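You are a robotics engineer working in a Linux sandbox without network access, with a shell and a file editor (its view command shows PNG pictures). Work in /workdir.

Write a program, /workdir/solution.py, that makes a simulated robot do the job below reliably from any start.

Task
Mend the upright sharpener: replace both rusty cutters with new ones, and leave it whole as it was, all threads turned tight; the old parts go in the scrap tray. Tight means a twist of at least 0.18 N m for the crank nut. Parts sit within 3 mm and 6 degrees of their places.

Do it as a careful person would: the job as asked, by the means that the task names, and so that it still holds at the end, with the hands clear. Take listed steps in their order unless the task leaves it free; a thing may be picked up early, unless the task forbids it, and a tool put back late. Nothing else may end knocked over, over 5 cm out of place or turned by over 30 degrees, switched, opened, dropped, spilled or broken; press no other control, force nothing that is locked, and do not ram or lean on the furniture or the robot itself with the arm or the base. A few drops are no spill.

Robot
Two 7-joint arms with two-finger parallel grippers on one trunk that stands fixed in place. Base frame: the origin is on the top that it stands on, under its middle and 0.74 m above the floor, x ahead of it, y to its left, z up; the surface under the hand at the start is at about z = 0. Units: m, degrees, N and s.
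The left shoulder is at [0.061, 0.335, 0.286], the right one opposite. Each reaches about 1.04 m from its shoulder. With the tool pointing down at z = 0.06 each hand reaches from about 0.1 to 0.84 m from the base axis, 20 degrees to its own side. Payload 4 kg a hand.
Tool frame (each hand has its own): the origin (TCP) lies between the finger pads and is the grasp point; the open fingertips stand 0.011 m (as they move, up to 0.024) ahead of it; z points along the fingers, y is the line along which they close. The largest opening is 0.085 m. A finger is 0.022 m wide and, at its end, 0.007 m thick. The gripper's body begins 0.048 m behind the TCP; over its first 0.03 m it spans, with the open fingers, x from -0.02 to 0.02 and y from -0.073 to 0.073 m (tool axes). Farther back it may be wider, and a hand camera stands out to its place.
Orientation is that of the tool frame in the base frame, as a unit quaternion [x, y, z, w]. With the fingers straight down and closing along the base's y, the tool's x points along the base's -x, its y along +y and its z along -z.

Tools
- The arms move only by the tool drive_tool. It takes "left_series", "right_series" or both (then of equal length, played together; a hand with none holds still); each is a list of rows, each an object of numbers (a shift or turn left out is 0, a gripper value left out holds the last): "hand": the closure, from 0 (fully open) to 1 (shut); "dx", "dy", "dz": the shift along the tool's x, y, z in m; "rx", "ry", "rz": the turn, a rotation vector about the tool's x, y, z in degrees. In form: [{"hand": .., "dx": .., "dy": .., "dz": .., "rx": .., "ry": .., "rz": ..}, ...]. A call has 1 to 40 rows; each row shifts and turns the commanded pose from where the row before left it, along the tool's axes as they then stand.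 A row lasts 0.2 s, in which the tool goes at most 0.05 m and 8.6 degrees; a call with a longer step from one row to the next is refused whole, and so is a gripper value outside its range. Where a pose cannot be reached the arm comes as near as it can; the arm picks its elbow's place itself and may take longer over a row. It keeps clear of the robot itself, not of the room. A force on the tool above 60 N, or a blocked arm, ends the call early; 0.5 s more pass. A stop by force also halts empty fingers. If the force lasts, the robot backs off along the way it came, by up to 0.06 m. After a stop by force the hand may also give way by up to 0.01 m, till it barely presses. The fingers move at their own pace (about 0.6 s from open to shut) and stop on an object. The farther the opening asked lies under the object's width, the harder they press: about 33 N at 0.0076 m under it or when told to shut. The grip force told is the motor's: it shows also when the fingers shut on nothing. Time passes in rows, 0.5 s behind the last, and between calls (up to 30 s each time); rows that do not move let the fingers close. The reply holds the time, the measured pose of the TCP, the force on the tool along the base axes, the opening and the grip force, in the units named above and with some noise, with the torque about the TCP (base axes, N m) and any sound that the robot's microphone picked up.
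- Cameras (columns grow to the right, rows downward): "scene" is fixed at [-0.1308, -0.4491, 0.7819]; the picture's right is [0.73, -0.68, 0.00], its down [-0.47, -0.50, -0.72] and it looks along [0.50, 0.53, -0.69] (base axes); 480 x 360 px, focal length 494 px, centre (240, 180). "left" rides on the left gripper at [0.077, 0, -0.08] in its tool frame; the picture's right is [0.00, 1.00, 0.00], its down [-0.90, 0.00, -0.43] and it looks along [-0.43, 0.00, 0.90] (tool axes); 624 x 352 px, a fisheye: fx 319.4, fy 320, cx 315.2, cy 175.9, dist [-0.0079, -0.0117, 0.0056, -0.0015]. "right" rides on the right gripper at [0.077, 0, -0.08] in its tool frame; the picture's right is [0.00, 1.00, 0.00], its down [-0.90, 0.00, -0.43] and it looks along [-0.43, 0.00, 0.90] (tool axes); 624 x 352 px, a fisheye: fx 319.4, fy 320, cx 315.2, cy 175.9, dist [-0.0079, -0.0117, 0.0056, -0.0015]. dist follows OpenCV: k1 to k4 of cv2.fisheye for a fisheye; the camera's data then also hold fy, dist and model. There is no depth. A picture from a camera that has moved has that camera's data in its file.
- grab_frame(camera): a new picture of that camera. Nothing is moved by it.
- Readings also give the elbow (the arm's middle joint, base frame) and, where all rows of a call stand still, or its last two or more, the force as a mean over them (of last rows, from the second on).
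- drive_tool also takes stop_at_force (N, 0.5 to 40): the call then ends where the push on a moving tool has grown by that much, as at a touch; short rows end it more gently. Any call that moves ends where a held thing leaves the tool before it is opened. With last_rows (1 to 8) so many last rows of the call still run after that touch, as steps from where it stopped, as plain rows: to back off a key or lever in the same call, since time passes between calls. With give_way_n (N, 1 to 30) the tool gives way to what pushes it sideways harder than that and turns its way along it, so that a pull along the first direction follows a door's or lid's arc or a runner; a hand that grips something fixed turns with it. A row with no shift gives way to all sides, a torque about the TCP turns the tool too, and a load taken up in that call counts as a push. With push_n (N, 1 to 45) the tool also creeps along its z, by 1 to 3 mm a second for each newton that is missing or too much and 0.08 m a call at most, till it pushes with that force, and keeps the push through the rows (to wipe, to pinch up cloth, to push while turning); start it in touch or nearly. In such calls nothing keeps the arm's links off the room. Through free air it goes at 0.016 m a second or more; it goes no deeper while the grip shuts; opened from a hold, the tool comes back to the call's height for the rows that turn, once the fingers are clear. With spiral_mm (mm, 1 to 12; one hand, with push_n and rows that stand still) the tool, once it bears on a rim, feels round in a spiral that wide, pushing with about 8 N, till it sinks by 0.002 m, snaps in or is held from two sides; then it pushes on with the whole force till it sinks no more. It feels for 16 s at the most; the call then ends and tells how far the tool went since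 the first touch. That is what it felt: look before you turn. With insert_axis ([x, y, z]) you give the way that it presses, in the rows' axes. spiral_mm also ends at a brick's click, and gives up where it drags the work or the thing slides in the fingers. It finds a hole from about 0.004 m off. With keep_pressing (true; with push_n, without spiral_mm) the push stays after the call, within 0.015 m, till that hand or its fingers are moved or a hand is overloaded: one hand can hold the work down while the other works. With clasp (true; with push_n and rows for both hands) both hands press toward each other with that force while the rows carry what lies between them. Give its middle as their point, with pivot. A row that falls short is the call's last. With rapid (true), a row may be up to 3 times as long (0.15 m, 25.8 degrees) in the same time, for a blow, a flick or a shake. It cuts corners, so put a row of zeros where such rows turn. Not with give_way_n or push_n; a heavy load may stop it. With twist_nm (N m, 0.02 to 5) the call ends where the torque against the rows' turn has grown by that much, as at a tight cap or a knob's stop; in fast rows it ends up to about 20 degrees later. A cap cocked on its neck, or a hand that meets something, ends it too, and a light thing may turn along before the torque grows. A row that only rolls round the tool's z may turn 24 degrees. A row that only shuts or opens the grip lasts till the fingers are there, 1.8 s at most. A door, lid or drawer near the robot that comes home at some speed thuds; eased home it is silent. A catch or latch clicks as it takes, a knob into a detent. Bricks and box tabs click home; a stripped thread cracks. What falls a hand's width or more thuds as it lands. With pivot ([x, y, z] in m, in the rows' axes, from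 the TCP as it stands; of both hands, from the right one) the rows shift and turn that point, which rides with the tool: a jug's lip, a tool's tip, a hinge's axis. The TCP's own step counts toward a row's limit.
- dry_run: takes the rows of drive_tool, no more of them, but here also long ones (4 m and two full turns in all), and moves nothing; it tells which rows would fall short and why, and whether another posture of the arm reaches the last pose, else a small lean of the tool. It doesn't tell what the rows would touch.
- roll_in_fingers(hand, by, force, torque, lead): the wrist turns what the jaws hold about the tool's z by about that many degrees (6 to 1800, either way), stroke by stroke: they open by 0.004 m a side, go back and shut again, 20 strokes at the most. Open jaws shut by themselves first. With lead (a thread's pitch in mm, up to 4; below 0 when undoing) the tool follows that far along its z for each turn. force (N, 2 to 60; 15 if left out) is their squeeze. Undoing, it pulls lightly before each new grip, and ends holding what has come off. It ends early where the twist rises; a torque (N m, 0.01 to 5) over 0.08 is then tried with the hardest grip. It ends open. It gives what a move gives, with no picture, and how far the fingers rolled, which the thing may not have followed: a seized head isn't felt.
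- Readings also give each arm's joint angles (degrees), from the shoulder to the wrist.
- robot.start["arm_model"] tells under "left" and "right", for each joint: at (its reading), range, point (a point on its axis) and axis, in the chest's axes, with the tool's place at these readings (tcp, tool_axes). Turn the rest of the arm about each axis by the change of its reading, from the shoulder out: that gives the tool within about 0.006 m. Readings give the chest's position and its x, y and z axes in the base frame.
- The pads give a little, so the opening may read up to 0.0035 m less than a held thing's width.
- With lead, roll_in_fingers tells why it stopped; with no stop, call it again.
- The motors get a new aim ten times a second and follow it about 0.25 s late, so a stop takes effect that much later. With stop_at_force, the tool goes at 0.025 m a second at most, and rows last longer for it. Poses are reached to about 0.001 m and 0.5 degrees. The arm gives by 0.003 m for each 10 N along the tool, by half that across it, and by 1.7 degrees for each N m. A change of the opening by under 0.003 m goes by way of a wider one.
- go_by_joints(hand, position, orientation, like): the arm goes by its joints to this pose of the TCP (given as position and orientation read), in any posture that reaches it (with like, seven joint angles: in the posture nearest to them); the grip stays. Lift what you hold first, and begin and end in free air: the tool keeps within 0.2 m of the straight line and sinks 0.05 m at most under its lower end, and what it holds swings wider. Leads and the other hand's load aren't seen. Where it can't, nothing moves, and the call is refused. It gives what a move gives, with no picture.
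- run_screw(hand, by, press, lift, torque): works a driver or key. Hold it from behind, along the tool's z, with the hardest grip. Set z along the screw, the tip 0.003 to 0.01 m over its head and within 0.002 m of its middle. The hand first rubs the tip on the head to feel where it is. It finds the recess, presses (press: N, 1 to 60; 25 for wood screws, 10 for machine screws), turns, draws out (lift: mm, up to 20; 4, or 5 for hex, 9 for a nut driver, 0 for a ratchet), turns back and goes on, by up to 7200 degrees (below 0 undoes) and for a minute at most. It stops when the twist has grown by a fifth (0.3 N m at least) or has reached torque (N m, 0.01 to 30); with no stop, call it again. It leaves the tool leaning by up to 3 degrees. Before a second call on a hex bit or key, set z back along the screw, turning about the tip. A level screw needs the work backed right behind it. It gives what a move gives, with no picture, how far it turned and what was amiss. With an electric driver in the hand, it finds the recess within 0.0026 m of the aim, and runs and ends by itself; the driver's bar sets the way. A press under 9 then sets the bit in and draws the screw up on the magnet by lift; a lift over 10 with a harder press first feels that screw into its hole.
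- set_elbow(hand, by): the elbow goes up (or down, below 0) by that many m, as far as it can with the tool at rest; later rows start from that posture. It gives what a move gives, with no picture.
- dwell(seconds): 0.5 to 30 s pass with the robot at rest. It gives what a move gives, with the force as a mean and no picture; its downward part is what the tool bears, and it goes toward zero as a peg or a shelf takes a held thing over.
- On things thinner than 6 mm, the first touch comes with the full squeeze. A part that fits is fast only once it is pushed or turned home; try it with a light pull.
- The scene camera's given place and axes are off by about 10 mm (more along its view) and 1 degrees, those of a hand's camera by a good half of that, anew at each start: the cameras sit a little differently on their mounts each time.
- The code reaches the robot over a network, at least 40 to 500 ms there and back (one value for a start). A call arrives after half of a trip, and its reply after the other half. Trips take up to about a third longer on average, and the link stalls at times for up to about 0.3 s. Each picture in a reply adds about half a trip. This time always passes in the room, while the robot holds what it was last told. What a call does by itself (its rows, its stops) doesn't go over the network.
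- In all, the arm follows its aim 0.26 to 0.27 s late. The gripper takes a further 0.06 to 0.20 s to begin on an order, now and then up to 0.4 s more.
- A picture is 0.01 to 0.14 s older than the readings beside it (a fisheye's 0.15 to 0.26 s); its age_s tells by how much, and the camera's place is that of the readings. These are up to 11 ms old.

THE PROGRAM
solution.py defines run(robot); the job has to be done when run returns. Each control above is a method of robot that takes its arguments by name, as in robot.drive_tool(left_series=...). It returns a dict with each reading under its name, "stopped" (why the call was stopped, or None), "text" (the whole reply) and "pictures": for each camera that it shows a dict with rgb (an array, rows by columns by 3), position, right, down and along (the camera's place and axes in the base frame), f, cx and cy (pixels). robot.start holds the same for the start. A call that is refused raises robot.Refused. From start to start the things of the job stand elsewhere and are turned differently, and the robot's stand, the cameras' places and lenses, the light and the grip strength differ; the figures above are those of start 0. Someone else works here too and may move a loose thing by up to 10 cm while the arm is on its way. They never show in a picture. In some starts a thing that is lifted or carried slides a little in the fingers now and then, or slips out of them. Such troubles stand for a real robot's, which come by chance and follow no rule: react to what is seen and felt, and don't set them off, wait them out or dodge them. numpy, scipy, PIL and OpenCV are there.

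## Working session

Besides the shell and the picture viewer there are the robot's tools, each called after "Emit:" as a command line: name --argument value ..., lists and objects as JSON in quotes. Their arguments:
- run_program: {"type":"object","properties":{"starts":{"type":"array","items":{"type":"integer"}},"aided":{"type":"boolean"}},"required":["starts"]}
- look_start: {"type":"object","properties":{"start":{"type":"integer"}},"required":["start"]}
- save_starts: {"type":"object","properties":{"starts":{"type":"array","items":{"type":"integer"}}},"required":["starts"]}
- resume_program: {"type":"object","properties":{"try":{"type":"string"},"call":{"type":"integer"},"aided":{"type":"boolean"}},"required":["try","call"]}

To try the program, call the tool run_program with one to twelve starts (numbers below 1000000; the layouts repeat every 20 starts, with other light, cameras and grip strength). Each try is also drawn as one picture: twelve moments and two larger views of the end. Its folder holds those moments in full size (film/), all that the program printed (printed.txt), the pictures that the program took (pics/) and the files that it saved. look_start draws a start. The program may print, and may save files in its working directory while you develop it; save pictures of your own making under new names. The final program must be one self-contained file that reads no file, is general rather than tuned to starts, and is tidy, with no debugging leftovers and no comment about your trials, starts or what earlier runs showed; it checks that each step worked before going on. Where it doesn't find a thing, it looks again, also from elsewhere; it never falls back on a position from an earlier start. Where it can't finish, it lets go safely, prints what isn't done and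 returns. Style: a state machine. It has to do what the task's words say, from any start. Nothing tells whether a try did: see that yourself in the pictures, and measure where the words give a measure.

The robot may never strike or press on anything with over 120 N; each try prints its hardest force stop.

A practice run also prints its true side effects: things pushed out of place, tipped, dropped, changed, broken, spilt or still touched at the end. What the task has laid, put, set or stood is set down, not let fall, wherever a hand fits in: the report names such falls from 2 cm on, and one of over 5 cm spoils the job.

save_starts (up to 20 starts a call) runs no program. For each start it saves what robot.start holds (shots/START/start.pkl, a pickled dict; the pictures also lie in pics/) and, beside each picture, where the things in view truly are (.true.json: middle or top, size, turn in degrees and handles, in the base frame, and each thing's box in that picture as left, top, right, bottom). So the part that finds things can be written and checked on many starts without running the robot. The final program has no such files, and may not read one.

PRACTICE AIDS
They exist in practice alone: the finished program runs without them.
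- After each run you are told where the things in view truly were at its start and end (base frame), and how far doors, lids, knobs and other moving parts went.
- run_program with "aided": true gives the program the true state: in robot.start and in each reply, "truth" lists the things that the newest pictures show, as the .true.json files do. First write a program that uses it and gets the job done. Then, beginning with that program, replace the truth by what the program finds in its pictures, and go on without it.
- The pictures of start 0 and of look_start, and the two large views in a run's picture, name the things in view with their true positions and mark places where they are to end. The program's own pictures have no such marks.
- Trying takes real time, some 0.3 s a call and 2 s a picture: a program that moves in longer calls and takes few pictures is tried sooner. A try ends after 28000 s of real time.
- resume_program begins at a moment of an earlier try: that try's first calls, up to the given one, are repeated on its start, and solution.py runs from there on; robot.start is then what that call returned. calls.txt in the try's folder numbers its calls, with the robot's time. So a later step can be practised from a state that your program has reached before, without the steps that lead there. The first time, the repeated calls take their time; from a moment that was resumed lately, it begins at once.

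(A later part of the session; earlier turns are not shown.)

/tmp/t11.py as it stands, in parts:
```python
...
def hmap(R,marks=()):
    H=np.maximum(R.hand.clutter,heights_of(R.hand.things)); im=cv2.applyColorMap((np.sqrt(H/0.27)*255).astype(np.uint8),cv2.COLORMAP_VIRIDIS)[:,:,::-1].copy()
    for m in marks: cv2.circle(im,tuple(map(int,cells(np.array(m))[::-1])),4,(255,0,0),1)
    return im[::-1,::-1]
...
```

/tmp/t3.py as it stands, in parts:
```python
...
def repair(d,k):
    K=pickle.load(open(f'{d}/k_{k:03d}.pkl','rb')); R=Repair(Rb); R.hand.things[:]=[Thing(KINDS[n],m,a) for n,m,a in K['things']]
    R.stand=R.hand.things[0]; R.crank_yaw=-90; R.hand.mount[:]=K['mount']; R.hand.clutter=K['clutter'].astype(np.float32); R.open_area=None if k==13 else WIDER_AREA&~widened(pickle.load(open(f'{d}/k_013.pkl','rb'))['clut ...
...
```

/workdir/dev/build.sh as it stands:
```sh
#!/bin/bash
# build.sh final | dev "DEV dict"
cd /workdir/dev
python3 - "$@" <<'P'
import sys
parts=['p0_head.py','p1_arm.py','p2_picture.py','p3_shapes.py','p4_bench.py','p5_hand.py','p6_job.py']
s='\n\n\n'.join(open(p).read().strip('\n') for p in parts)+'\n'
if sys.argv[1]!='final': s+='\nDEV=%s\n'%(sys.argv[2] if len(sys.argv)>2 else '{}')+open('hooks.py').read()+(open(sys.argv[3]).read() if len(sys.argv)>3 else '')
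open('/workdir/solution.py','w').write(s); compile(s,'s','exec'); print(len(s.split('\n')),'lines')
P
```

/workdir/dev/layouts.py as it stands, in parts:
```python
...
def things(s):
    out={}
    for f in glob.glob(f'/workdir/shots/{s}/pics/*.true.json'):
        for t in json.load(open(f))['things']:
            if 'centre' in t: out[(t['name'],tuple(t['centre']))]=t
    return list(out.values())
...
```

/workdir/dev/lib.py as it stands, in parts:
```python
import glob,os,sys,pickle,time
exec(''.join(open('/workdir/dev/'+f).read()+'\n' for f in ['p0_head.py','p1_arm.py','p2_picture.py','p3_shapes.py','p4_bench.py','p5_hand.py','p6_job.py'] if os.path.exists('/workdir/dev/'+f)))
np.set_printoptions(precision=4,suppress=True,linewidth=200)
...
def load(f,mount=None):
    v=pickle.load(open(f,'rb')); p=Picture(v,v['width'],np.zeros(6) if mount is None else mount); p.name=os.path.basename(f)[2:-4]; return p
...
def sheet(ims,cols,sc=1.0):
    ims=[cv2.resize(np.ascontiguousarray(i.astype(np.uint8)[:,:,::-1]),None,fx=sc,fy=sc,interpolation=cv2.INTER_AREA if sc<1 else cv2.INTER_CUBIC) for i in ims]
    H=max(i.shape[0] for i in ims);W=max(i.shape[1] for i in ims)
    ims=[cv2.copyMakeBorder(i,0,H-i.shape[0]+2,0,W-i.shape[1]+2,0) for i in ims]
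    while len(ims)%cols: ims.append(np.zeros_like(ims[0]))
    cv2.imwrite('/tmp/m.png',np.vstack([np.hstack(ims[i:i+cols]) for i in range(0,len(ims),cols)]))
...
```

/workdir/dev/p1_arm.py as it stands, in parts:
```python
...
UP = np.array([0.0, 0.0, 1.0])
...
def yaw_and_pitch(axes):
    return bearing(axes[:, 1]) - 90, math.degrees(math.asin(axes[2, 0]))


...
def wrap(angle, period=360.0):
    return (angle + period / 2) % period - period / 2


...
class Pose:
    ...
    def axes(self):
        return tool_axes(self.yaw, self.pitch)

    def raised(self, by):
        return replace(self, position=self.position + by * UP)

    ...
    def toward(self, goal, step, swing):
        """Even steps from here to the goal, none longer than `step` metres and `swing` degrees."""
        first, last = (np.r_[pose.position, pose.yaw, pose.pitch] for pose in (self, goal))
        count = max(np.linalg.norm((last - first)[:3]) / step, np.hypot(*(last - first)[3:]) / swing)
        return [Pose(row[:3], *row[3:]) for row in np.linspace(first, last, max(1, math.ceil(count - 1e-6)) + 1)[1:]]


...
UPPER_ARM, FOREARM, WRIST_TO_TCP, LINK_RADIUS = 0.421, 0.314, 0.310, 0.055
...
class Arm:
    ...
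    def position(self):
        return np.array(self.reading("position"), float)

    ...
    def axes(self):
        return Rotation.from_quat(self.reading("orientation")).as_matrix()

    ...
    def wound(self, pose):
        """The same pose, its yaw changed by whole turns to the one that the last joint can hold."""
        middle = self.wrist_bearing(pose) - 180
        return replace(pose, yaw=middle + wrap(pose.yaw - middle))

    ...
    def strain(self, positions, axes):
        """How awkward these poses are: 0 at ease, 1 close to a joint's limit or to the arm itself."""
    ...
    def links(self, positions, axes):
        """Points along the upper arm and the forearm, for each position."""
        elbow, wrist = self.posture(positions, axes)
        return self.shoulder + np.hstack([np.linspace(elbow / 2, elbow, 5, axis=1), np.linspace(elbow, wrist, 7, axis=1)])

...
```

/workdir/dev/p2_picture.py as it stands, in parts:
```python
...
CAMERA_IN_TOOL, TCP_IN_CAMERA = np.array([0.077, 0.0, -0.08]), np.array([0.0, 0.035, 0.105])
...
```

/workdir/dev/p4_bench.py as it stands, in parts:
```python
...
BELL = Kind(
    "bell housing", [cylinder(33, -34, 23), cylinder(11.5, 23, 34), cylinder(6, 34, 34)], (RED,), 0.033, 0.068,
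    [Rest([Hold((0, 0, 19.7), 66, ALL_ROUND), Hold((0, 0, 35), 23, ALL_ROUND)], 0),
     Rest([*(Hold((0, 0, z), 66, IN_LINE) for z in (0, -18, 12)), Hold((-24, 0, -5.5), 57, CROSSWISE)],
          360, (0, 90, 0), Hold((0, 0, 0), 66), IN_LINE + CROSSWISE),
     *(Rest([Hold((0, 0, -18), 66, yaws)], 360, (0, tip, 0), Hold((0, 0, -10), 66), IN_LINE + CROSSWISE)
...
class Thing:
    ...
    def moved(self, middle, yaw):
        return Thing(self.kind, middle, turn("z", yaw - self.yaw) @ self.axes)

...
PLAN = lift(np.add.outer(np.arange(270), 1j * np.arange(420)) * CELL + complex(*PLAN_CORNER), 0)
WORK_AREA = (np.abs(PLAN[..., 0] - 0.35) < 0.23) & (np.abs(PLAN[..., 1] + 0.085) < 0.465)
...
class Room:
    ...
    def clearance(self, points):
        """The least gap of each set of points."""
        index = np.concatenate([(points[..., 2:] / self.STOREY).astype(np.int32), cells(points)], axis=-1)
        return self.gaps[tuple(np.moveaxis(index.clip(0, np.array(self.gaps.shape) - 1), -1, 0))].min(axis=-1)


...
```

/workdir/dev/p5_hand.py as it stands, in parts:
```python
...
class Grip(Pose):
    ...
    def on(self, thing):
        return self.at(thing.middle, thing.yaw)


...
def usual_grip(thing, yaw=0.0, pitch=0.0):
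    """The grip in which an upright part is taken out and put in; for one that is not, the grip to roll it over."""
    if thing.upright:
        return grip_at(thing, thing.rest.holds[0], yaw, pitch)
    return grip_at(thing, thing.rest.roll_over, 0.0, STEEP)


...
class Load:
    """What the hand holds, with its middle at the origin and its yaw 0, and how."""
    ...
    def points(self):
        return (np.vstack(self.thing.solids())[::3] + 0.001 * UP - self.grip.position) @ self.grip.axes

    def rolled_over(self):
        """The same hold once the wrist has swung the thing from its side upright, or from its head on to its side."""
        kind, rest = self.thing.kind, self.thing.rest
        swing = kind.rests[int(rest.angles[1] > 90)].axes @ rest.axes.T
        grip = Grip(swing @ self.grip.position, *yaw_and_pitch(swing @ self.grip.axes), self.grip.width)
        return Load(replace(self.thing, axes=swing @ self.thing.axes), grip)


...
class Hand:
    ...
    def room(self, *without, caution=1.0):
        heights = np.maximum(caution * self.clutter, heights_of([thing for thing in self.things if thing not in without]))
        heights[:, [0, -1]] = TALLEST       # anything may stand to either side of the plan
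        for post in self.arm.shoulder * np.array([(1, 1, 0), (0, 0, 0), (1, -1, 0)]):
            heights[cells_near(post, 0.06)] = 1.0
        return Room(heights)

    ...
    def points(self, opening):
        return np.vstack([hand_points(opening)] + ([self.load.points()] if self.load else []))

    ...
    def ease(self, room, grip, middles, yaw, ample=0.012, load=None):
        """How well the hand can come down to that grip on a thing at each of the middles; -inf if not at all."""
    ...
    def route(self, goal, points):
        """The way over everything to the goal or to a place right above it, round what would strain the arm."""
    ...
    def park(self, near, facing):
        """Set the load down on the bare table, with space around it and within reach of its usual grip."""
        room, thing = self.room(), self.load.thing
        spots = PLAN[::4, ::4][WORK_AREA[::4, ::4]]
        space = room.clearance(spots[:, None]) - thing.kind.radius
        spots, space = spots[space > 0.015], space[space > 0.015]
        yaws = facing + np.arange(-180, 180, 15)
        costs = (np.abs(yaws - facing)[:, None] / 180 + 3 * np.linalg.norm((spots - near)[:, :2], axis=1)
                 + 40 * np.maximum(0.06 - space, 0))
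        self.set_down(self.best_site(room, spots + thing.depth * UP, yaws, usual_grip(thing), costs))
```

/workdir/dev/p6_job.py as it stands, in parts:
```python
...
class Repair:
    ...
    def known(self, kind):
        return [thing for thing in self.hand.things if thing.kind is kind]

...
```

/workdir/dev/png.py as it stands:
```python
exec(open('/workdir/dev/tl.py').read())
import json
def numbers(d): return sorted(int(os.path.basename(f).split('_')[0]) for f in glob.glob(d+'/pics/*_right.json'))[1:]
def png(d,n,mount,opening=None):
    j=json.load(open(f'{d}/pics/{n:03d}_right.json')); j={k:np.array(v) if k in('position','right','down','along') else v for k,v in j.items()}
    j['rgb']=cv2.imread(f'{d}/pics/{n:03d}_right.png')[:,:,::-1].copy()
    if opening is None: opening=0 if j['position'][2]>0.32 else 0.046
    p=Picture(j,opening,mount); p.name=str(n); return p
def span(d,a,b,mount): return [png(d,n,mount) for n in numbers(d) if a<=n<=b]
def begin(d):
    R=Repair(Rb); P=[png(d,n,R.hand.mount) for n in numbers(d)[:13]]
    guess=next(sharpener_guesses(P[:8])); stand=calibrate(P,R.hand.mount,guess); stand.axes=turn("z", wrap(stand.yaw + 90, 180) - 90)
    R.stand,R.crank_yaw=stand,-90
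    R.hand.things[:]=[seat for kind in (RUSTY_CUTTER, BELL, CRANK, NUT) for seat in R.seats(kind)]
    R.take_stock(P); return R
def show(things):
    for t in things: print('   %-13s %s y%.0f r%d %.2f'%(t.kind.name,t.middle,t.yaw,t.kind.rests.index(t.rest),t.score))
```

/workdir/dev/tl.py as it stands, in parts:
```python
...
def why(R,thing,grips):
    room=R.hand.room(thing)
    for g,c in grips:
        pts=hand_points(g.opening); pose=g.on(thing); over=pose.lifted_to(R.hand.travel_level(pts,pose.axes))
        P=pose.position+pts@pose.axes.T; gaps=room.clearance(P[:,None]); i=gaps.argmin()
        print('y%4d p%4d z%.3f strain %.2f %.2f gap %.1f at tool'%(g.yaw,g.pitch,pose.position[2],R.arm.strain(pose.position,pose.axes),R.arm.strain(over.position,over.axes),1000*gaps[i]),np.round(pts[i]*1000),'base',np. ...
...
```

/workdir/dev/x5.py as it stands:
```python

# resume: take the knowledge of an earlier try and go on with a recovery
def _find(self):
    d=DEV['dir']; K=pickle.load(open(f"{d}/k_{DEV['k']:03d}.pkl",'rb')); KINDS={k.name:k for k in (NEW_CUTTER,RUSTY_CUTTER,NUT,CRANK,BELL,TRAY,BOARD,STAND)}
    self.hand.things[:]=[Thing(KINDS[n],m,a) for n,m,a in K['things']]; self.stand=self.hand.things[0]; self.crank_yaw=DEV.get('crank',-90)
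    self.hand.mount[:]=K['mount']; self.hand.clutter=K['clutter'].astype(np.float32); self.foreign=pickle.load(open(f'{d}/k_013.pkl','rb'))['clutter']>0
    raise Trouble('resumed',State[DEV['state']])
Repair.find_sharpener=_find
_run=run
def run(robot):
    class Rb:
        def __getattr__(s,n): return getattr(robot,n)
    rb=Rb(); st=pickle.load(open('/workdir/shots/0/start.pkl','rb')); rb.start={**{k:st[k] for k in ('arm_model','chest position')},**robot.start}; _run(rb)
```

```bash
cd /workdir/dev; cat ed.py; python3 - <<'P'
s=open('p5_hand.py').read()
old='''                 + 40 * np.maximum(0.06 - space, 0))
'''
new='''                 + 40 * np.maximum(0.06 - space, 0) + 25 * np.maximum(self.arm.shoulder[1] - spots[:, 1], 0))
'''
assert old in s
s=s.replace(old,new)
old='''        """Set the load down on the bare table, with space around it and within reach of its usual grip."""'''
new='''        """Set the load down on the bare table before the robot, with space around it and within reach of its usual grip."""'''
assert old in s
s=s.replace(old,new)
open('p5_hand.py','w').write(s)
P
cat > /tmp/t49.py <<'P'
exec(open('png.py').read())
d='../runs/036_start308'; R=repair(d,900); bell,=R.known(BELL); H=R.hand; show(H.things)
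g=usual_grip(bell); p=g.on(bell); print('steep',p,H.ease(H.room(bell),g,bell.middle,bell.yaw))
H.things.remove(bell); H.load=Load(bell.moved(np.zeros(3),0),g).rolled_over(); print(H.load.grip)
def sd(site):
    R.arm.aim=R.arm.wound(p.raised(.02)); show([site]); goal=R.arm.wound(H.load.grip.on(site)); pts=H.points(.066); room=H.room()
    r=H.route(goal,pts); P=[q for a,b in zip(r,r[1:]) for q in a.toward(b,.02,10)]
    print('   n',len(r),'strain',np.round([R.arm.strain(q.position,q.axes) for q in P],1),'gap',min(room.clearance(q.position+pts@q.axes.T) for q in P))
    print('   next ease',H.ease(room,usual_grip(site),site.middle,site.yaw))
    H.snags.append(site.middle)
H.set_down=sd
for _ in range(3): R.park()
P
python3 /tmp/t49.py; cat lib.py | head -30
```

```text
def sub(path, old, new, count=1):
    s=open(path).read(); assert old in s,(path,old[:60]); open(path,'w').write(s.replace(old,new,count))
def between(path, a, b, new):
    s=open(path).read(); i=s.index(a); k=s.index(b,i) if b else len(s); open(path,'w').write(s[:i]+new+s[k:])
   sharpener     [ 0.3293 -0.1697  0.    ] y-90 r0 1.00
   new cutter    [ 0.3293 -0.1872  0.061 ] y-90 r0 1.00
   new cutter    [ 0.3294 -0.1522  0.061 ] y-90 r0 1.00
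   scrap tray    [ 0.2697 -0.4158  0.014 ] y90 r0 1.00
   cutter board  [ 0.2694 -0.0001  0.006 ] y90 r0 1.00
   rusty cutter  [ 0.2453 -0.4524  0.025 ] y0 r0 1.00
   rusty cutter  [ 0.2925 -0.4614  0.025 ] y0 r0 1.00
   crank nut     [ 0.3805 -0.0368  0.0075] y0 r0 1.00
   crank         [0.4561 0.0138 0.007 ] y-89 r0 1.00
   bell housing  [ 0.1802 -0.145   0.034 ] y85 r3 1.00
steep Pose(position=array([ 0.1807, -0.1391,  0.0482]), yaw=84.99999999999999, pitch=55.0) [-inf]
Grip(position=array([-0.0142, -0.    ,  0.0059]), yaw=0.0, pitch=-35.00000000000001, width=0.066)
   bell housing  [ 0.132 -0.516  0.033] y30 r1 1.00
   n 8 strain [1.4 1.3 1.3 1.3 1.3 1.3 1.3 1.3 1.3 1.3 1.3 1.3 1.2 1.2 1.1 1.1 1.1 1.  1.  0.9 0.9 0.9 0.8 0.8 0.7 0.7 0.7 0.6 0.6 0.6 0.5 0.5 0.4 0.4 0.4 0.3 0.3 0.2 0.2 0.2 0.1 0.1 0.1 0.  0.1 0.2 0.2 0.3 0.3
 0.3 0.3 0.3 0.2 0.2 0.1 0.  0.  0.  0.  0.  0.1 0.2 0.2 0.3 0.3 0.3 0.3 0.3 0.3 0.4 0.4 0.5 0.6 0.6 0.6 0.6 0.6 0.6 0.6 0.6 0.6 0.6 0.7 0.8 0.8 0.9 1.  1.1 0.9 0.8 0.6 0.6 0.6 0.6 0.6] gap 0.048705
   next ease [3.7138]
   bell housing  [ 0.192 -0.036  0.033] y-60 r1 1.00
   n 3 strain [0.6 0.3 1.2 1.1 1.1 0.9 0.8 0.6 0.5 0.8 0.9 0.9 0.8 0.6 0.3 0.  0.  0.  0.  0.  0.  0.  0.  0.1 0.1] gap 0.0
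   next ease [2.5415]
   bell housing  [ 0.144 -0.468  0.033] y45 r1 1.00
   n 8 strain [1.4 1.3 1.3 1.3 1.3 1.3 1.3 1.3 1.3 1.3 1.3 1.3 1.2 1.2 1.1 1.1 1.  1.  0.9 0.9 0.8 0.8 0.8 0.7 0.7 0.6 0.6 0.6 0.5 0.5 0.4 0.4 0.3 0.3 0.2 0.2 0.1 0.1 0.1 0.  0.  0.  0.1 0.2 0.2 0.2 0.3 0.3 0.2
 0.2 0.2 0.1 0.  0.  0.  0.  0.  0.1 0.2 0.2 0.2 0.3 0.3 0.2 0.2 0.2 0.3 0.3 0.4 0.4 0.4 0.4 0.4 0.5 0.5 0.5 0.6 0.7 0.8 0.9 1.  1.1 1.2 1.2 1.3 1.2 1.  0.9 0.6 0.4 0.4 0.4] gap 0.04011
   next ease [3.2706]
import glob,os,sys,pickle,time
exec(''.join(open('/workdir/dev/'+f).read()+'\n' for f in ['p0_head.py','p1_arm.py','p2_picture.py','p3_shapes.py','p4_bench.py','p5_hand.py','p6_job.py'] if os.path.exists('/workdir/dev/'+f)))
np.set_printoptions(precision=4,suppress=True,linewidth=200)
SETS=sorted(glob.glob('/workdir/runs/014_start*')+glob.glob('/workdir/runs/015_start*'),key=lambda d:int(d.split('start')[1]))
def load(f,mount=None):
    v=pickle.load(open(f,'rb')); p=Picture(v,v['width'],np.zeros(6) if mount is None else mount); p.name=os.path.basename(f)[2:-4]; return p
def loadset(d,pat,mount): return [load(f,mount) for f in sorted(glob.glob(f'{d}/v_{pat}.pkl'))]
def truths(d,name):
    return list({tuple(t['centre']):t for t in pickle.load(open(d+'/truth.pkl','rb')) if t['name']==name and 'centre' in t}.values())
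PAL=np.array([[0,0,90],[120,160,120],[255,255,255],[0,0,0],[255,0,0],[150,80,20],[255,255,0],[255,0,255]],np.uint8)
def sheet(ims,cols,sc=1.0):
    ims=[cv2.resize(np.ascontiguousarray(i.astype(np.uint8)[:,:,::-1]),None,fx=sc,fy=sc,interpolation=cv2.INTER_AREA if sc<1 else cv2.INTER_CUBIC) for i in ims]
    H=max(i.shape[0] for i in ims);W=max(i.shape[1] for i in ims)
    ims=[cv2.copyMakeBorder(i,0,H-i.shape[0]+2,0,W-i.shape[1]+2,0) for i in ims]
    while len(ims)%cols: ims.append(np.zeros_like(ims[0]))
    cv2.imwrite('/tmp/m.png',np.vstack([np.hstack(ims[i:i+cols]) for i in range(0,len(ims),cols)]))
def overlay(p,shape,origin,axes,sc=3,half=None):
    pts,_=outline(shape,axes.T@(p.position-origin),500); px=p.project(origin+pts@axes.T)
    c=px.mean(); half=half or int(max(np.abs(px-c).max()+12,30))
    M=np.array([[sc,0,-sc*(c.real-half)],[0,sc,-sc*(c.imag-half)]])
    im=cv2.warpAffine(np.clip(255*(p.rgb/255)**0.75,0,255).astype(np.uint8),M,(int(2*half*sc),)*2,flags=cv2.INTER_CUBIC)
    for q in px[::2]:
        u=M@[q.real,q.imag,1]; cv2.circle(im,(int(round(u[0])),int(round(u[1]))),0,(0,255,255),-1)
    return im
def plot(x,y,c=None,size=(420,380),label=''):
    x,y=np.asarray(x,float),np.asarray(y,float); W,H=size; im=np.full((H,W,3),255,np.uint8)
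    c=np.zeros(len(x)) if c is None else np.asarray(c,float); col=cv2.applyColorMap((255*(c-c.min())/(np.ptp(c)+1e-9)).astype(np.uint8)[:,None],cv2.COLORMAP_JET)[:,0,::-1]
    u=lambda v:45+(W-55)*(v-x.min())/(np.ptp(x)+1e-9); w=lambda v:H-22-(H-45)*(v-y.min())/(np.ptp(y)+1e-9)
    for t in np.linspace(0,1,6):
        a,b=x.min()+t*np.ptp(x),y.min()+t*np.ptp(y)
```

```bash
cd /workdir/runs/036_start308; ls; cat printed.txt | head -30; sed -n '330,380p' calls.txt | cut -c1-260
```

```text
calls.txt
film
film.png
k_013.pkl
k_900.pkl
pics
printed.txt
solution.py
Trouble while taking off the crank nut: the crank nut slipped from the fingers
Trouble while fitting the bell housing: the bell housing slipped from the fingers
Trouble while fitting the bell housing: the hand did not get through (out of reach)
Trouble while looking again: the hand did not get through (out of reach)
Trouble while looking again: the hand did not get through (out of reach)
Trouble while looking again: the hand did not get through (out of reach)
Trouble while looking again: the hand did not get through (out of reach)
Trouble while looking again: the hand did not get through (out of reach)
Trouble while looking again: the hand did not get through (out of reach)
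Trouble while looking again: the hand did not get through (out of reach)
Trouble while looking again: the hand did not get through (out of reach)
The hand is not clear: the hand did not get through (out of reach)
Not done: fitting the bell housing; fitting the crank; fitting and tightening the crank nut; the last check
330 744.0 s drive_tool
331 744.9 s drive_tool
332 745.2 s grab_frame
333 755.5 s drive_tool
334 761.5 s drive_tool
335 762.5 s drive_tool
336 762.7 s grab_frame
337 765.8 s drive_tool
338 773.9 s go_by_joints
339 785.0 s drive_tool
340 785.9 s drive_tool
341 786.2 s grab_frame
342 789.8 s drive_tool
343 790.9 s drive_tool
344 791.1 s grab_frame
345 793.8 s drive_tool
346 795.8 s drive_tool
347 797.3 s drive_tool
348 801.0 s drive_tool
349 804.7 s drive_tool
350 811.1 s drive_tool
351 813.0 s drive_tool
352 814.3 s drive_tool
353 816.7 s drive_tool
354 817.7 s drive_tool
355 817.9 s grab_frame
356 821.0 s drive_tool
357 822.2 s drive_tool
358 823.1 s drive_tool
359 823.4 s grab_frame
360 827.0 s drive_tool
361 828.0 s drive_tool
362 828.2 s grab_frame
363 830.9 s drive_tool
364 837.6 s drive_tool
365 843.1 s drive_tool
366 845.0 s drive_tool
367 846.6 s drive_tool
368 850.3 s drive_tool
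369 851.8 s drive_tool
370 854.2 s drive_tool
371 857.8 s drive_tool
372 858.8 s drive_tool
373 859.8 s drive_tool
374 860.7 s drive_tool
375 861.7 s drive_tool
376 862.6 s drive_tool
377 863.6 s drive_tool
378 864.6 s drive_tool
379 865.6 s drive_tool
```

```bash
cd /workdir/dev; cat > /tmp/t50.py <<'P'
exec(open('png.py').read())
d='../runs/036_start308'; ims=[]
for n in numbers(d)[-6:]:
    p=png(d,n,np.zeros(6)); 
    ax=p.stated_axes; cam=np.array([[0,1,0],[-0.9,0,-0.43],[-0.43,0,0.9]]).T; cam=Rotation.from_matrix(cam).as_matrix(); T=ax@cam.T
    print(n,p.position-T@CAMERA_IN_TOOL,yaw_and_pitch(T)); ims.append(p.rgb)
sheet(ims,3,0.8)
P
python3 /tmp/t50.py
```

```text
382 [0.0582 0.0705 0.1732] (-140.7133363641363, -21.961053172011624)
388 [0.0511 0.0738 0.1646] (-134.75574536372443, -21.962483496903214)
391 [0.0518 0.0746 0.098 ] (-142.6468591966648, -21.934515728432277)
403 [ 0.1786 -0.1417  0.0985] (-88.89936380861234, -21.855397781316064)
407 [ 0.1798 -0.143   0.1651] (-94.95128193386394, -21.841792320927155)
410 [ 0.1799 -0.1403  0.0986] (-94.02833760361013, -21.99836034593656)
```

View /tmp/m.png

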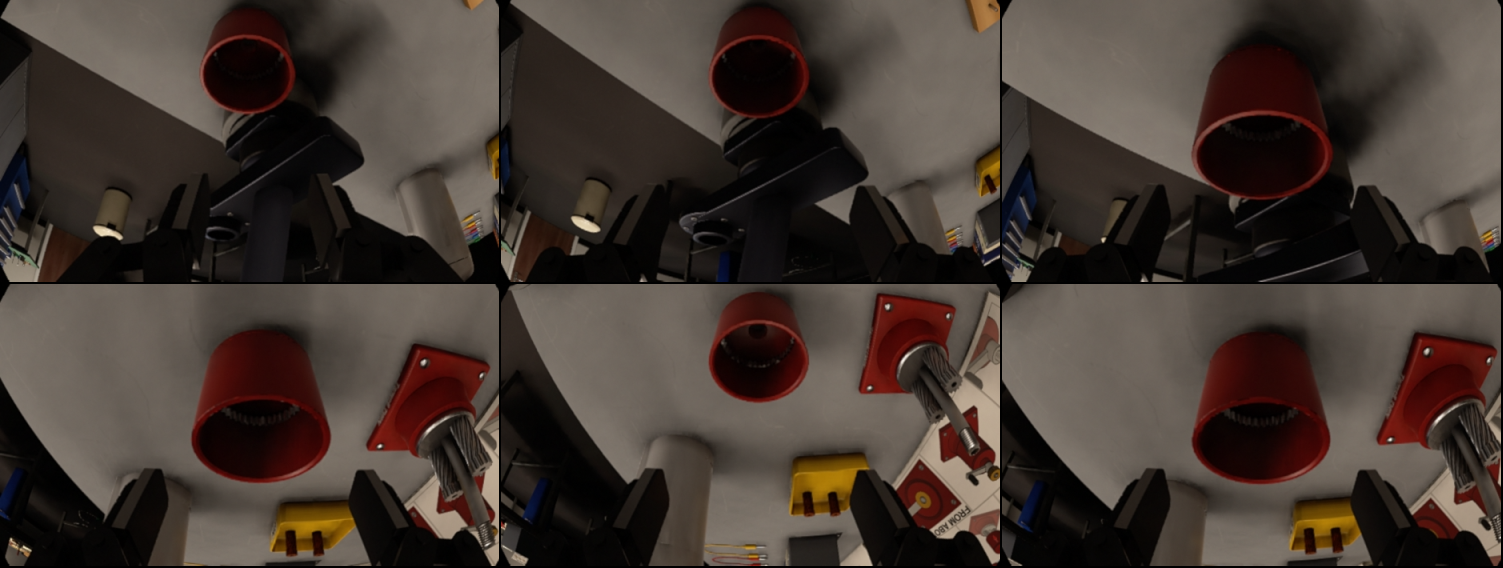

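```bash
cd /workdir/dev; cat > /tmp/t51.py <<'P'
exec(open('png.py').read())
d='../runs/036_start308'; R=repair(d,900); bell,=R.known(BELL); H=R.hand; A=R.arm
g=usual_grip(bell)
for y in (-95,75,80,85,90):
    b=bell.moved(bell.middle,y); H.things.append(b); H.things.remove(bell); why(R,b,[(g,0)]); p=g.on(b); room=H.room(b)
    print('   links',room.clearance(A.links(p.position[None],p.axes)-(LINK_RADIUS+.012)*UP)-LINK_RADIUS, H.ease(room,g,b.middle,b.yaw)); H.things.remove(b); H.things.append(bell)
H.things.remove(bell); H.load=Load(bell.moved(np.zeros(3),0),g).rolled_over(); room=H.room(); thing=H.load.thing
spots = PLAN[::4, ::4][WORK_AREA[::4, ::4]]
space = room.clearance(spots[:, None]) - thing.kind.radius
spots, space = spots[space > 0.015]+thing.depth*UP, space[space > 0.015]
yaws=np.arange(-180,180,15)
a=np.array([H.ease(room,H.load.grip,spots,y,.025,H.load) for y in yaws]); b=np.array([H.ease(room,usual_grip(thing),spots,y,.025) for y in yaws])
c=(np.abs(wrap(yaws+90))[:, None] / 180 + 3 * np.linalg.norm((spots - R.stand.middle)[:, :2], axis=1)+ 40 * np.maximum(0.06 - space, 0))
m=a+3*np.maximum(b,-5)-c
for _ in range(14):
    i,k=np.unravel_index(m.argmax(),m.shape); print(spots[k],yaws[i],'put %.1f next %.1f cost %.1f total %.1f'%(a[i,k],b[i,k],c[i,k],m[i,k])); m[:,np.linalg.norm(spots-spots[k],axis=1)<.07]=-np.inf
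sheet([hmap(R)],1,2)
P
python3 /tmp/t51.py
```

```text
y   0 p  55 z0.048 strain 2.97 2.98 gap 0.0 at tool [ -57.  -57. -230.] base [ 0.104 -0.366  0.134]
   links [-0.0378] [-inf]
y   0 p  55 z0.048 strain 0.78 0.99 gap 62.7 at tool [ 11. -73. -31.] base [ 0.257 -0.14   0.075]
   links [-0.055] [-inf]
y   0 p  55 z0.048 strain 0.67 0.88 gap 66.4 at tool [-11. -54.   4.] base [ 0.234 -0.145  0.037]
   links [-0.055] [-inf]
y   0 p  55 z0.048 strain 0.55 0.76 gap 67.6 at tool [-11. -54.   4.] base [ 0.234 -0.141  0.037]
   links [-0.0521] [-inf]
y   0 p  55 z0.048 strain 0.43 0.63 gap 50.4 at tool [  21.   77. -230.] base [0.103 0.037 0.197]
   links [-0.0521] [-inf]
[ 0.132 -0.516  0.033] 30 put 3.4 next 3.7 cost 1.9 total 12.6
[ 0.192 -0.036  0.033] -60 put 1.7 next 0.6 cost 2.4 total 1.0
[ 0.156 -0.444  0.033] -150 put -0.5 next 1.3 cost 2.7 total 0.7
[ 0.228 -0.12   0.033] -60 put 0.5 next 0.5 cost 2.0 total -0.1
[ 0.18  -0.18   0.033] -90 put 4.0 next -inf cost 0.4 total -11.4
[ 0.156 -0.108  0.033] -105 put 4.0 next -inf cost 0.6 total -11.6
[ 0.192 -0.252  0.033] -105 put 3.9 next -inf cost 0.6 total -11.6
[0.564 0.048 0.033] -30 put 4.0 next -inf cost 1.3 total -12.3
[0.144 0.06  0.033] -180 put 4.0 next -inf cost 1.4 total -12.4
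[0.372 0.06  0.033] 0 put 4.0 next -inf cost 1.8 total -12.8
[0.504 0.096 0.033] 15 put 4.0 next -inf cost 1.8 total -12.9
[ 0.12  -0.228  0.033] -105 put 3.3 next -inf cost 1.9 total -13.6
[0.12  0.132 0.033] 120 put 3.1 next -inf cost 2.5 total -14.4
[ 0.264 -0.288  0.033] -75 put 2.0 next -inf cost 2.1 total -15.2
```

View /tmp/m.png

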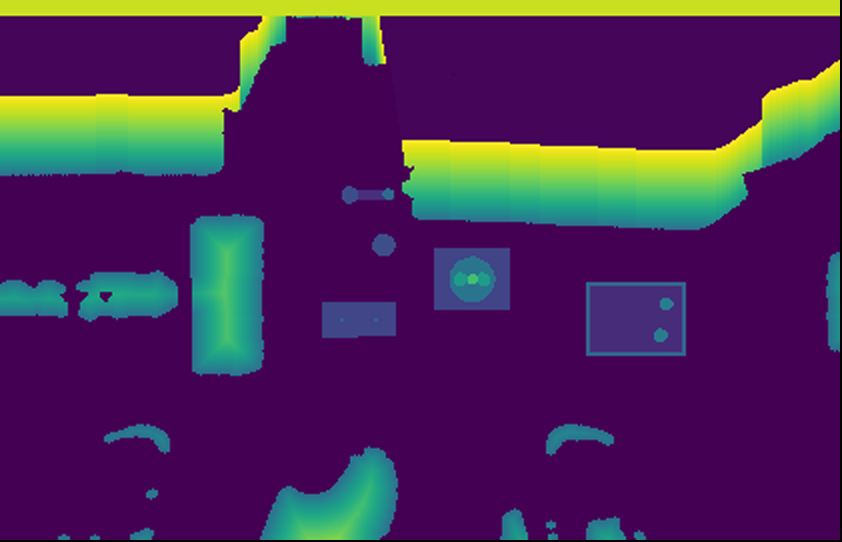

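```bash
cd /workdir/dev; cat hooks.py; ./build.sh dev "dict(save=1,dir='/workdir/runs/036_start308',k=900,state='FIT_BELL')" x5.py; python3 -c "
import pickle;s=pickle.load(open('/workdir/shots/0/start.pkl','rb'));print(s['arm_model']['right']['range'])"; grep -n go_by_joints ../runs/036_start308/calls.txt
```

```text
# ==== DEV HOOKS
import pickle, time, traceback
_log=open('log.txt','w')
_calls=open('calls.pkl','wb')
def _w(*a): print(*a,file=_log,flush=True)
np.set_printoptions(precision=4,suppress=True,linewidth=250)
_NAMES=('crank nut','crank','bell housing','new cutter','rusty cutter','scrap tray','cutter board')
class _Spy:
    def __init__(s,r): s.r=r; s.start=r.start; s.Refused=r.Refused; s.n=0; s.np=0; s.last=r.start; s.truth=None
    def __getattr__(s,name):
        f=getattr(s.r,name)
        def g(**k):
            l=f(**k); s.n+=1
            if name=='grab_frame':
                s.np+=1; pic=dict(l['pictures']['right']); pic.update(width=s.last['right_grip_width'],truth=l.get('truth'))
                if DEV.get('save'): pickle.dump(pic,open('v_%03d.pkl'%s.np,'wb'))
                s.truth=l.get('truth'); _w('  #%d picture %d'%(s.n,s.np)); return l
            pickle.dump((s.n,name,k,{a:b for a,b in l.items() if a!='pictures'}),_calls); _calls.flush()
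            s.last=l; rows=k.get('right_series',[])
            ax=Rotation.from_quat(l['right_orientation']).as_matrix()
            extra=' | '.join(x for x in l['text'].split('\n') if not x.startswith(('left_','right_','chest','clock','stopped','truth')) and 'joints allow' not in x)
            _w('  #%d [%.0f]'%(s.n,l['clock']),'' if name=='drive_tool' else name,'%dr'%len(rows),{a:b for a,b in k.items() if a not in ('right_series','left_series','like','position','orientation')} or '',l['right_position'],'y%.1f p%.1f'%(bearing(ax[:,1])-90,math.degrees(math.asin(ax[2,0]))),'F',l['right_contact_force'],'Tz',l['right_wrist_torque'][2],'w',l['right_grip_width'],'J',[round(j) for j in l['right_joint angles']],(l['stopped'] or '')[:110],extra[:200])
            return l
        return g
def _trace(cls,*names):
    for name in names:
        def wrap_(f,name=name):
            def g(self,*a,**k):
                if name!='seen_in_seat': _w('>',name,*[x.kind.name+' '+str(x.middle)+' y%.0f'%x.yaw+('' if x.upright else ' L') for x in a if isinstance(x,Thing)])
                try: r=f(self,*a,**k)
                except Trouble as e: _w('! TROUBLE in',name,e); raise
                if isinstance(r,(float,bool,np.bool_)): _w('<',name,round(float(r),4))
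                if name=='take_stock': _w('  stock',*['\n     %s %s y%.0f %s %.2f'%(t.kind.name,t.middle,t.yaw,'r%d'%t.kind.rests.index(t.rest),t.score) for t in self.hand.things])
                if name=='seen_in_seat': _w('  seat',r.kind.name,'%.2f'%r.score,r.middle,'y%.1f'%r.yaw)
                if name=='hold': _w('  load',self.load.grip)
                if name in ('take_stock','release','hold','find_sharpener'):
                    R=_S['repair']; pickle.dump(dict(things=[(t.kind.name,t.middle,t.axes) for t in R.hand.things],mount=R.hand.mount,clutter=R.hand.clutter.astype(np.float16) if name=='take_stock' else None),open('k_%03d.pkl'%_S['spy'].np,'wb')) if name=='take_stock' else 0
                return r
            return g
        setattr(cls,name,wrap_(getattr(cls,name)))
_trace(Repair,*[n for n,v in vars(Repair).items() if callable(v) and n not in ('__init__','run','seats','is_mounted','is_scrapped','known','mounted','free_seats','loose','wind_back','turn_nut','seated_load')])
_trace(Hand,'close_in','grasp','hold','release','set_down','touch','pick')
_refit=Hand.refit
def _r(self,thing,pictures,reach,swing=12):
    seen=thing.fitted(pictures,reach,swing); T=[t for t in (_S['spy'].truth or []) if t['name']==thing.kind.name and 'centre' in t]
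    t=min(T,key=lambda t:flat_distance(t['centre'],seen.middle),default=None)
    _w('  fit',thing.kind.name,'%.2f'%seen.score,seen.middle,'y%.1f'%seen.yaw,'shift',np.round((seen.middle-thing.middle)[:2]*1000,1),*(('err',np.round((seen.middle-t['centre'])[:2]*1000,1),t['yaw'],t['tilt']) if t else ()))
    return _refit(self,thing,pictures,reach,swing)
Hand.refit=_r
_slant=slant
def slant(*a):
    v=_slant(*a); _w('  slant',a[2],round(v,2)); return v
_S={}
def run(robot):
    spy=_Spy(robot); R=Repair(spy); _S.update(spy=spy,repair=R); t0=time.time()
    try: R.run()
    except Exception: _w(traceback.format_exc()); print(traceback.format_exc()[-600:])
    print('clock %.0f real %.0f calls %d troubles %d'%(spy.last['clock'],time.time()-t0,spy.n,R.troubles))
1893 lines
[[-175.0, 175.0], [-126.0, 126.0], [-175.0, 175.0], [2.0, 145.0], [-175.0, 175.0], [-117.0, 117.0], [-175.0, 175.0]]
2:2 5.1 s go_by_joints
3:3 18.0 s go_by_joints
99:99 285.6 s go_by_joints
155:155 382.5 s go_by_joints
293:293 682.3 s go_by_joints
338:338 773.9 s go_by_joints
```

Emit:
resume_program --try "036_start308" --call 338

```text
start 308: the program ran to its end; ended at 2273 s after 663 calls; force stops 0; side effects: none; picture: runs/037_start308/film.png
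truly, at the start (base frame, m): new cutter middle [0.318, 0.096, 0.021], turned -136.0 degrees; new cutter middle [0.34, -0.273, 0.021], turned 105.0 degrees; bell housing middle [0.33, -0.17, 0.068], turned -90.0 degrees; crank middle [0.33, -0.197, 0.118], turned -90.0 degrees; crank nut middle [0.33, -0.17, 0.123], turned -90.0 degrees; scrap tray top [0.27, -0.415, 0.004], turned -90.0 degrees; leaflet middle [0.512, -0.299, 0.133], turned -92.0 degrees; scrap tray middle [0.27, -0.415, 0.015], turned -90.0 degrees; eraser plug middle [0.389, 0.173, 0.019], turned -90.0 degrees; cutter board middle [0.27, 0.0, 0.012], turned -90.0 degrees; eraser plug middle [0.347, 0.173, 0.019], turned -90.0 degrees; ferrule middle [0.389, 0.217, 0.017], turned -90.0 degrees; eraser plug middle [0.305, 0.173, 0.019], turned -90.0 degrees
truly, at the end (base frame, m): new cutter middle [0.33, -0.188, 0.061], turned -16.0 degrees; new cutter middle [0.33, -0.152, 0.061], turned 59.0 degrees; bell housing middle [0.33, -0.17, 0.068], turned -124.0 degrees; crank middle [0.33, -0.197, 0.118], turned -91.0 degrees; crank nut middle [0.33, -0.17, 0.123], turned 63.0 degrees; rusty cutter middle [0.246, -0.452, 0.025], turned 179.0 degrees; rusty cutter middle [0.293, -0.461, 0.025], turned -90.0 degrees; scrap tray top [0.27, -0.415, 0.004], turned -90.0 degrees; leaflet middle [0.512, -0.299, 0.133], turned -92.0 degrees; scrap tray middle [0.27, -0.415, 0.015], turned -90.0 degrees; jumbo pencil middle [0.389, 0.64, 0.077], turned -40.0 degrees; jumbo pencil middle [0.347, 0.64, 0.077], turned -90.0 degrees; jumbo pencil middle [0.305, 0.64, 0.077], turned 10.0 degrees; jumbo pencil middle [0.263, 0.64, 0.077], turned -15.0 degrees; jumbo pencil middle [0.221, 0.64, 0.077], turned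 -65.0 degrees; jumbo pencil block middle [0.305, 0.64, 0.016], turned -90.0 degrees
Trouble while finding the sharpener: resumed
Trouble while fitting the bell housing: the bell housing is not seen where it was
Trouble while fitting the bell housing: the bell housing is not seen where it was
Trouble while fitting the bell housing: the bell housing is not seen where it was
Trouble while fitting the bell housing: the bell housing is not seen where it was
Trouble while fitting the bell housing: the hand did not get through (out of reach)
Trouble while fitting and tightening the crank nut: the crank nut slipped from the fingers
The sharpener is mended.
clock 2272 real 1762 calls 663 troubles 7
```

```bash
cd /workdir/dev; cp old/final_2.py ../solution.py; cat lg.sh; grep -v '^  #' ../runs/037_start308/log.txt | grep -v '^     \(sharp\|new\|scrap\|cutter\|rusty\|crank\)' | cut -c1-200 | head -220
```

```text
#!/bin/bash
# lg.sh RUN_startS 'from pattern' N
grep -v picture /workdir/runs/$1/log.txt | sed 's/ J \[[^]]*\]//; s/stopped in row/@/; s/(right hand): the force on the tool changed by as much as was asked;.*/TOUCH/; s/(right hand): the torque grew by the amount asked;.*/TWIST/; s/stop_at_force/saf/' | awk "/$2/{f=1} f" | cut -c1-${4:-170} | head -$3
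> recover
> let_go
> rest_arm
> survey
> views_of
> take_stock
  seat bell housing 0.02 [ 0.3295 -0.17    0.068 ] y-90.1
  stock 
     bell housing [0.0372 0.0845 0.034 ] y0 r0 0.39
> strays
> views_of
> rest_arm
> views_of
> rest_arm
> views_of
> rest_arm
> take_stock
  seat bell housing 0.02 [ 0.3295 -0.17    0.068 ] y-90.1
  stock 
     bell housing [0.0372 0.0845 0.034 ] y0 r0 0.39
> fit_bell
> mount bell housing [ 0.3293 -0.1697  0.068 ] y-90
> fetch bell housing [ 0.3293 -0.1697  0.068 ] y-90
> pick bell housing [0.0372 0.0845 0.034 ] y0
> close_in bell housing [0.0372 0.0845 0.034 ] y0
  fit bell housing 0.10 [0.037  0.0722 0.034 ] y0.0 shift [ -0.2 -12.3]
! TROUBLE in close_in the bell housing is not seen where it was
! TROUBLE in pick the bell housing is not seen where it was
! TROUBLE in fetch the bell housing is not seen where it was
! TROUBLE in mount the bell housing is not seen where it was
! TROUBLE in fit_bell the bell housing is not seen where it was
> recover
> let_go
> rest_arm
> survey
> views_of
> take_stock
  stock 
     bell housing [0.0369 0.0857 0.034 ] y0 r0 0.35
> make_way
> fit_bell
> mount bell housing [ 0.3293 -0.1697  0.068 ] y-90
> fetch bell housing [ 0.3293 -0.1697  0.068 ] y-90
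> pick bell housing [0.0369 0.0857 0.034 ] y0
> close_in bell housing [0.0369 0.0857 0.034 ] y0
  fit bell housing 0.08 [0.0483 0.0846 0.034 ] y0.0 shift [11.4 -1.1]
! TROUBLE in close_in the bell housing is not seen where it was
! TROUBLE in pick the bell housing is not seen where it was
! TROUBLE in fetch the bell housing is not seen where it was
! TROUBLE in mount the bell housing is not seen where it was
! TROUBLE in fit_bell the bell housing is not seen where it was
> recover
> let_go
> rest_arm
> survey
> views_of
> take_stock
  stock 
     bell housing [0.036  0.0843 0.034 ] y0 r0 0.42
> fit_bell
> mount bell housing [ 0.3293 -0.1697  0.068 ] y-90
> fetch bell housing [ 0.3293 -0.1697  0.068 ] y-90
> pick bell housing [0.036  0.0843 0.034 ] y0
> close_in bell housing [0.036  0.0843 0.034 ] y0
  fit bell housing 0.07 [0.0459 0.0896 0.034 ] y0.0 shift [9.9 5.3]
! TROUBLE in close_in the bell housing is not seen where it was
! TROUBLE in pick the bell housing is not seen where it was
! TROUBLE in fetch the bell housing is not seen where it was
! TROUBLE in mount the bell housing is not seen where it was
! TROUBLE in fit_bell the bell housing is not seen where it was
> recover
> let_go
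> rest_arm
> survey
> views_of
> take_stock
  seat bell housing 0.02 [ 0.3296 -0.1702  0.068 ] y-90.1
  stock 
     bell housing [0.0376 0.0852 0.034 ] y0 r0 0.36
> strays
> views_of
> rest_arm
> views_of
> rest_arm
> take_stock
  seat bell housing 0.02 [ 0.3296 -0.1702  0.068 ] y-90.1
  stock 
     bell housing [0.0376 0.0852 0.034 ] y0 r0 0.36
> make_way
> fit_bell
> mount bell housing [ 0.3293 -0.1697  0.068 ] y-90
> fetch bell housing [ 0.3293 -0.1697  0.068 ] y-90
> pick bell housing [0.0376 0.0852 0.034 ] y0
> close_in bell housing [0.0376 0.0852 0.034 ] y0
  fit bell housing 0.05 [0.0492 0.0872 0.034 ] y0.0 shift [11.5  1.9]
! TROUBLE in close_in the bell housing is not seen where it was
! TROUBLE in pick the bell housing is not seen where it was
! TROUBLE in fetch the bell housing is not seen where it was
! TROUBLE in mount the bell housing is not seen where it was
! TROUBLE in fit_bell the bell housing is not seen where it was
> recover
> let_go
> rest_arm
> survey
> views_of
> take_stock
  seat bell housing 0.02 [ 0.3304 -0.1703  0.068 ] y-90.1
  stock 
     bell housing [0.0273 0.0926 0.034 ] y0 r0 0.38
> strays
> views_of
> rest_arm
> views_of
> rest_arm
> views_of
> rest_arm
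> take_stock
  seat bell housing 0.02 [ 0.3304 -0.1703  0.068 ] y-90.1
  stock 
     bell housing [0.051  0.0729 0.034 ] y66 r3 0.47
> fit_bell
> mount bell housing [ 0.3293 -0.1697  0.068 ] y-90
> fetch bell housing [ 0.3293 -0.1697  0.068 ] y-90
> roll_over bell housing [0.051  0.0729 0.034 ] y66 L
> close_in bell housing [0.051  0.0729 0.034 ] y66 L
  fit bell housing 0.53 [0.0507 0.0726 0.034 ] y60.3 shift [-0.3 -0.3]
  fit bell housing 0.49 [0.0505 0.0719 0.034 ] y56.3 shift [-0.2 -0.8]
> grasp bell housing [0.0505 0.0719 0.034 ] y56 L
> hold bell housing [0.0505 0.0719 0.034 ] y56 L
  load Grip(position=array([ 0.0026, -0.0015,  0.0246]), yaw=150, pitch=-22.0, width=0.066)
> park
> set_down bell housing [ 0.156 -0.468  0.034] y30 L
> touch
< touch -0.0001
> release bell housing [ 0.156 -0.468  0.034] y30 L
  fit bell housing 0.67 [ 0.1548 -0.4692  0.034 ] y38.0 shift [-1.2 -1.2]
> roll_over bell housing [ 0.1548 -0.4692  0.034 ] y38 L
> close_in bell housing [ 0.1548 -0.4692  0.034 ] y38 L
  fit bell housing 0.60 [ 0.1548 -0.4693  0.034 ] y32.0 shift [ 0.  -0.2]
  fit bell housing 0.66 [ 0.1548 -0.4689  0.034 ] y36.0 shift [0.  0.5]
> grasp bell housing [ 0.1548 -0.4689  0.034 ] y36 L
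> hold bell housing [ 0.1548 -0.4689  0.034 ] y36 L
  load Grip(position=array([0.0073, 0.    , 0.0154]), yaw=0.0, pitch=55.0, width=0.066)
> park
> set_down bell housing [ 0.132 -0.516  0.033] y30 L
> touch
< touch -0.0
> release bell housing [ 0.132 -0.516  0.033] y30 L
> roll_over bell housing [ 0.132 -0.516  0.033] y30 L
> close_in bell housing [ 0.132 -0.516  0.033] y30 L
  fit bell housing 0.62 [ 0.1314 -0.5143  0.033 ] y29.5 shift [-0.6  1.7]
  fit bell housing 0.81 [ 0.1308 -0.5141  0.033 ] y29.0 shift [-0.6  0.3]
> grasp bell housing [ 0.1308 -0.5141  0.033 ] y29 L
! TROUBLE in grasp the hand did not get through (out of reach)
! TROUBLE in roll_over the hand did not get through (out of reach)
! TROUBLE in fetch the hand did not get through (out of reach)
! TROUBLE in mount the hand did not get through (out of reach)
! TROUBLE in fit_bell the hand did not get through (out of reach)
> recover
> let_go
> rest_arm
> survey
> views_of
> take_stock
  stock 
     bell housing [ 0.1307 -0.5154  0.033 ] y30 r1 0.54
> fit_bell
> mount bell housing [ 0.3293 -0.1697  0.068 ] y-90
> fetch bell housing [ 0.3293 -0.1697  0.068 ] y-90
> roll_over bell housing [ 0.1307 -0.5154  0.033 ] y30 L
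> close_in bell housing [ 0.1307 -0.5154  0.033 ] y30 L
  fit bell housing 0.64 [ 0.1311 -0.5143  0.033 ] y30.0 shift [0.4 1. ]
  fit bell housing 0.82 [ 0.1308 -0.514   0.033 ] y29.5 shift [-0.3  0.3]
> grasp bell housing [ 0.1308 -0.514   0.033 ] y30 L
> hold bell housing [ 0.1308 -0.514   0.033 ] y30 L
  load Grip(position=array([-0.0055, -0.0044,  0.0334]), yaw=90, pitch=-22.0, width=0.057)
> park
> set_down bell housing [ 0.156 -0.432  0.033] y30 L
> touch
< touch 0.0
> release bell housing [ 0.156 -0.432  0.033] y30 L
  fit bell housing 0.75 [ 0.1562 -0.4345  0.033 ] y29.5 shift [ 0.2 -2.5]
> roll_over bell housing [ 0.1562 -0.4345  0.033 ] y29 L
> close_in bell housing [ 0.1562 -0.4345  0.033 ] y29 L
  fit bell housing 0.63 [ 0.1562 -0.4348  0.033 ] y30.0 shift [ 0.  -0.3]
  fit bell housing 0.73 [ 0.156  -0.4345  0.033 ] y29.8 shift [-0.2  0.3]
> grasp bell housing [ 0.156  -0.4345  0.033 ] y30 L
> hold bell housing [ 0.156  -0.4345  0.033 ] y30 L
  load Grip(position=array([ 0.0074, -0.    ,  0.0032]), yaw=0.0, pitch=55.0, width=0.066)
> park
> set_down bell housing [ 0.156 -0.072  0.034] y-90
> touch
< touch -0.0008
> release bell housing [ 0.156 -0.072  0.034] y-90
> pick bell housing [ 0.156 -0.072  0.034] y-90
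> close_in bell housing [ 0.156 -0.072  0.034] y-90
  fit bell housing 0.63 [ 0.1554 -0.0726  0.034 ] y-90.0 shift [-0.6 -0.6]
  fit bell housing 0.69 [ 0.1557 -0.0726  0.034 ] y-90.0 shift [0.3 0. ]
> grasp bell housing [ 0.1557 -0.0726  0.034 ] y-90
> hold bell housing [ 0.1557 -0.0726  0.034 ] y-90
  load Grip(position=array([-0.0002,  0.    ,  0.0269]), yaw=0, pitch=0, width=0.066)
> touch
< touch 0.0183
> touch
< touch 0.0019
> release bell housing [ 0.3293 -0.1697  0.068 ] y-90
> fit_crank
> mount crank [ 0.3293 -0.1697  0.109 ] y-90
> fetch crank [ 0.3293 -0.1697  0.109 ] y-90
> pick crank [0.4563 0.0139 0.007 ] y-89
> close_in crank [0.4563 0.0139 0.007 ] y-89
  fit crank 0.74 [0.4561 0.0142 0.007 ] y-89.3 shift [-0.2  0.3]
  fit crank 0.64 [0.4561 0.0134 0.007 ] y-89.0 shift [ 0.  -0.8]
> grasp crank [0.4561 0.0134 0.007 ] y-89
> hold crank [0.4561 0.0134 0.007 ] y-89
  load Grip(position=array([-0.0013,  0.    ,  0.0193]), yaw=0, pitch=0, width=0.023)
> touch
< touch 0.0124
> touch
< touch 0.0004
```

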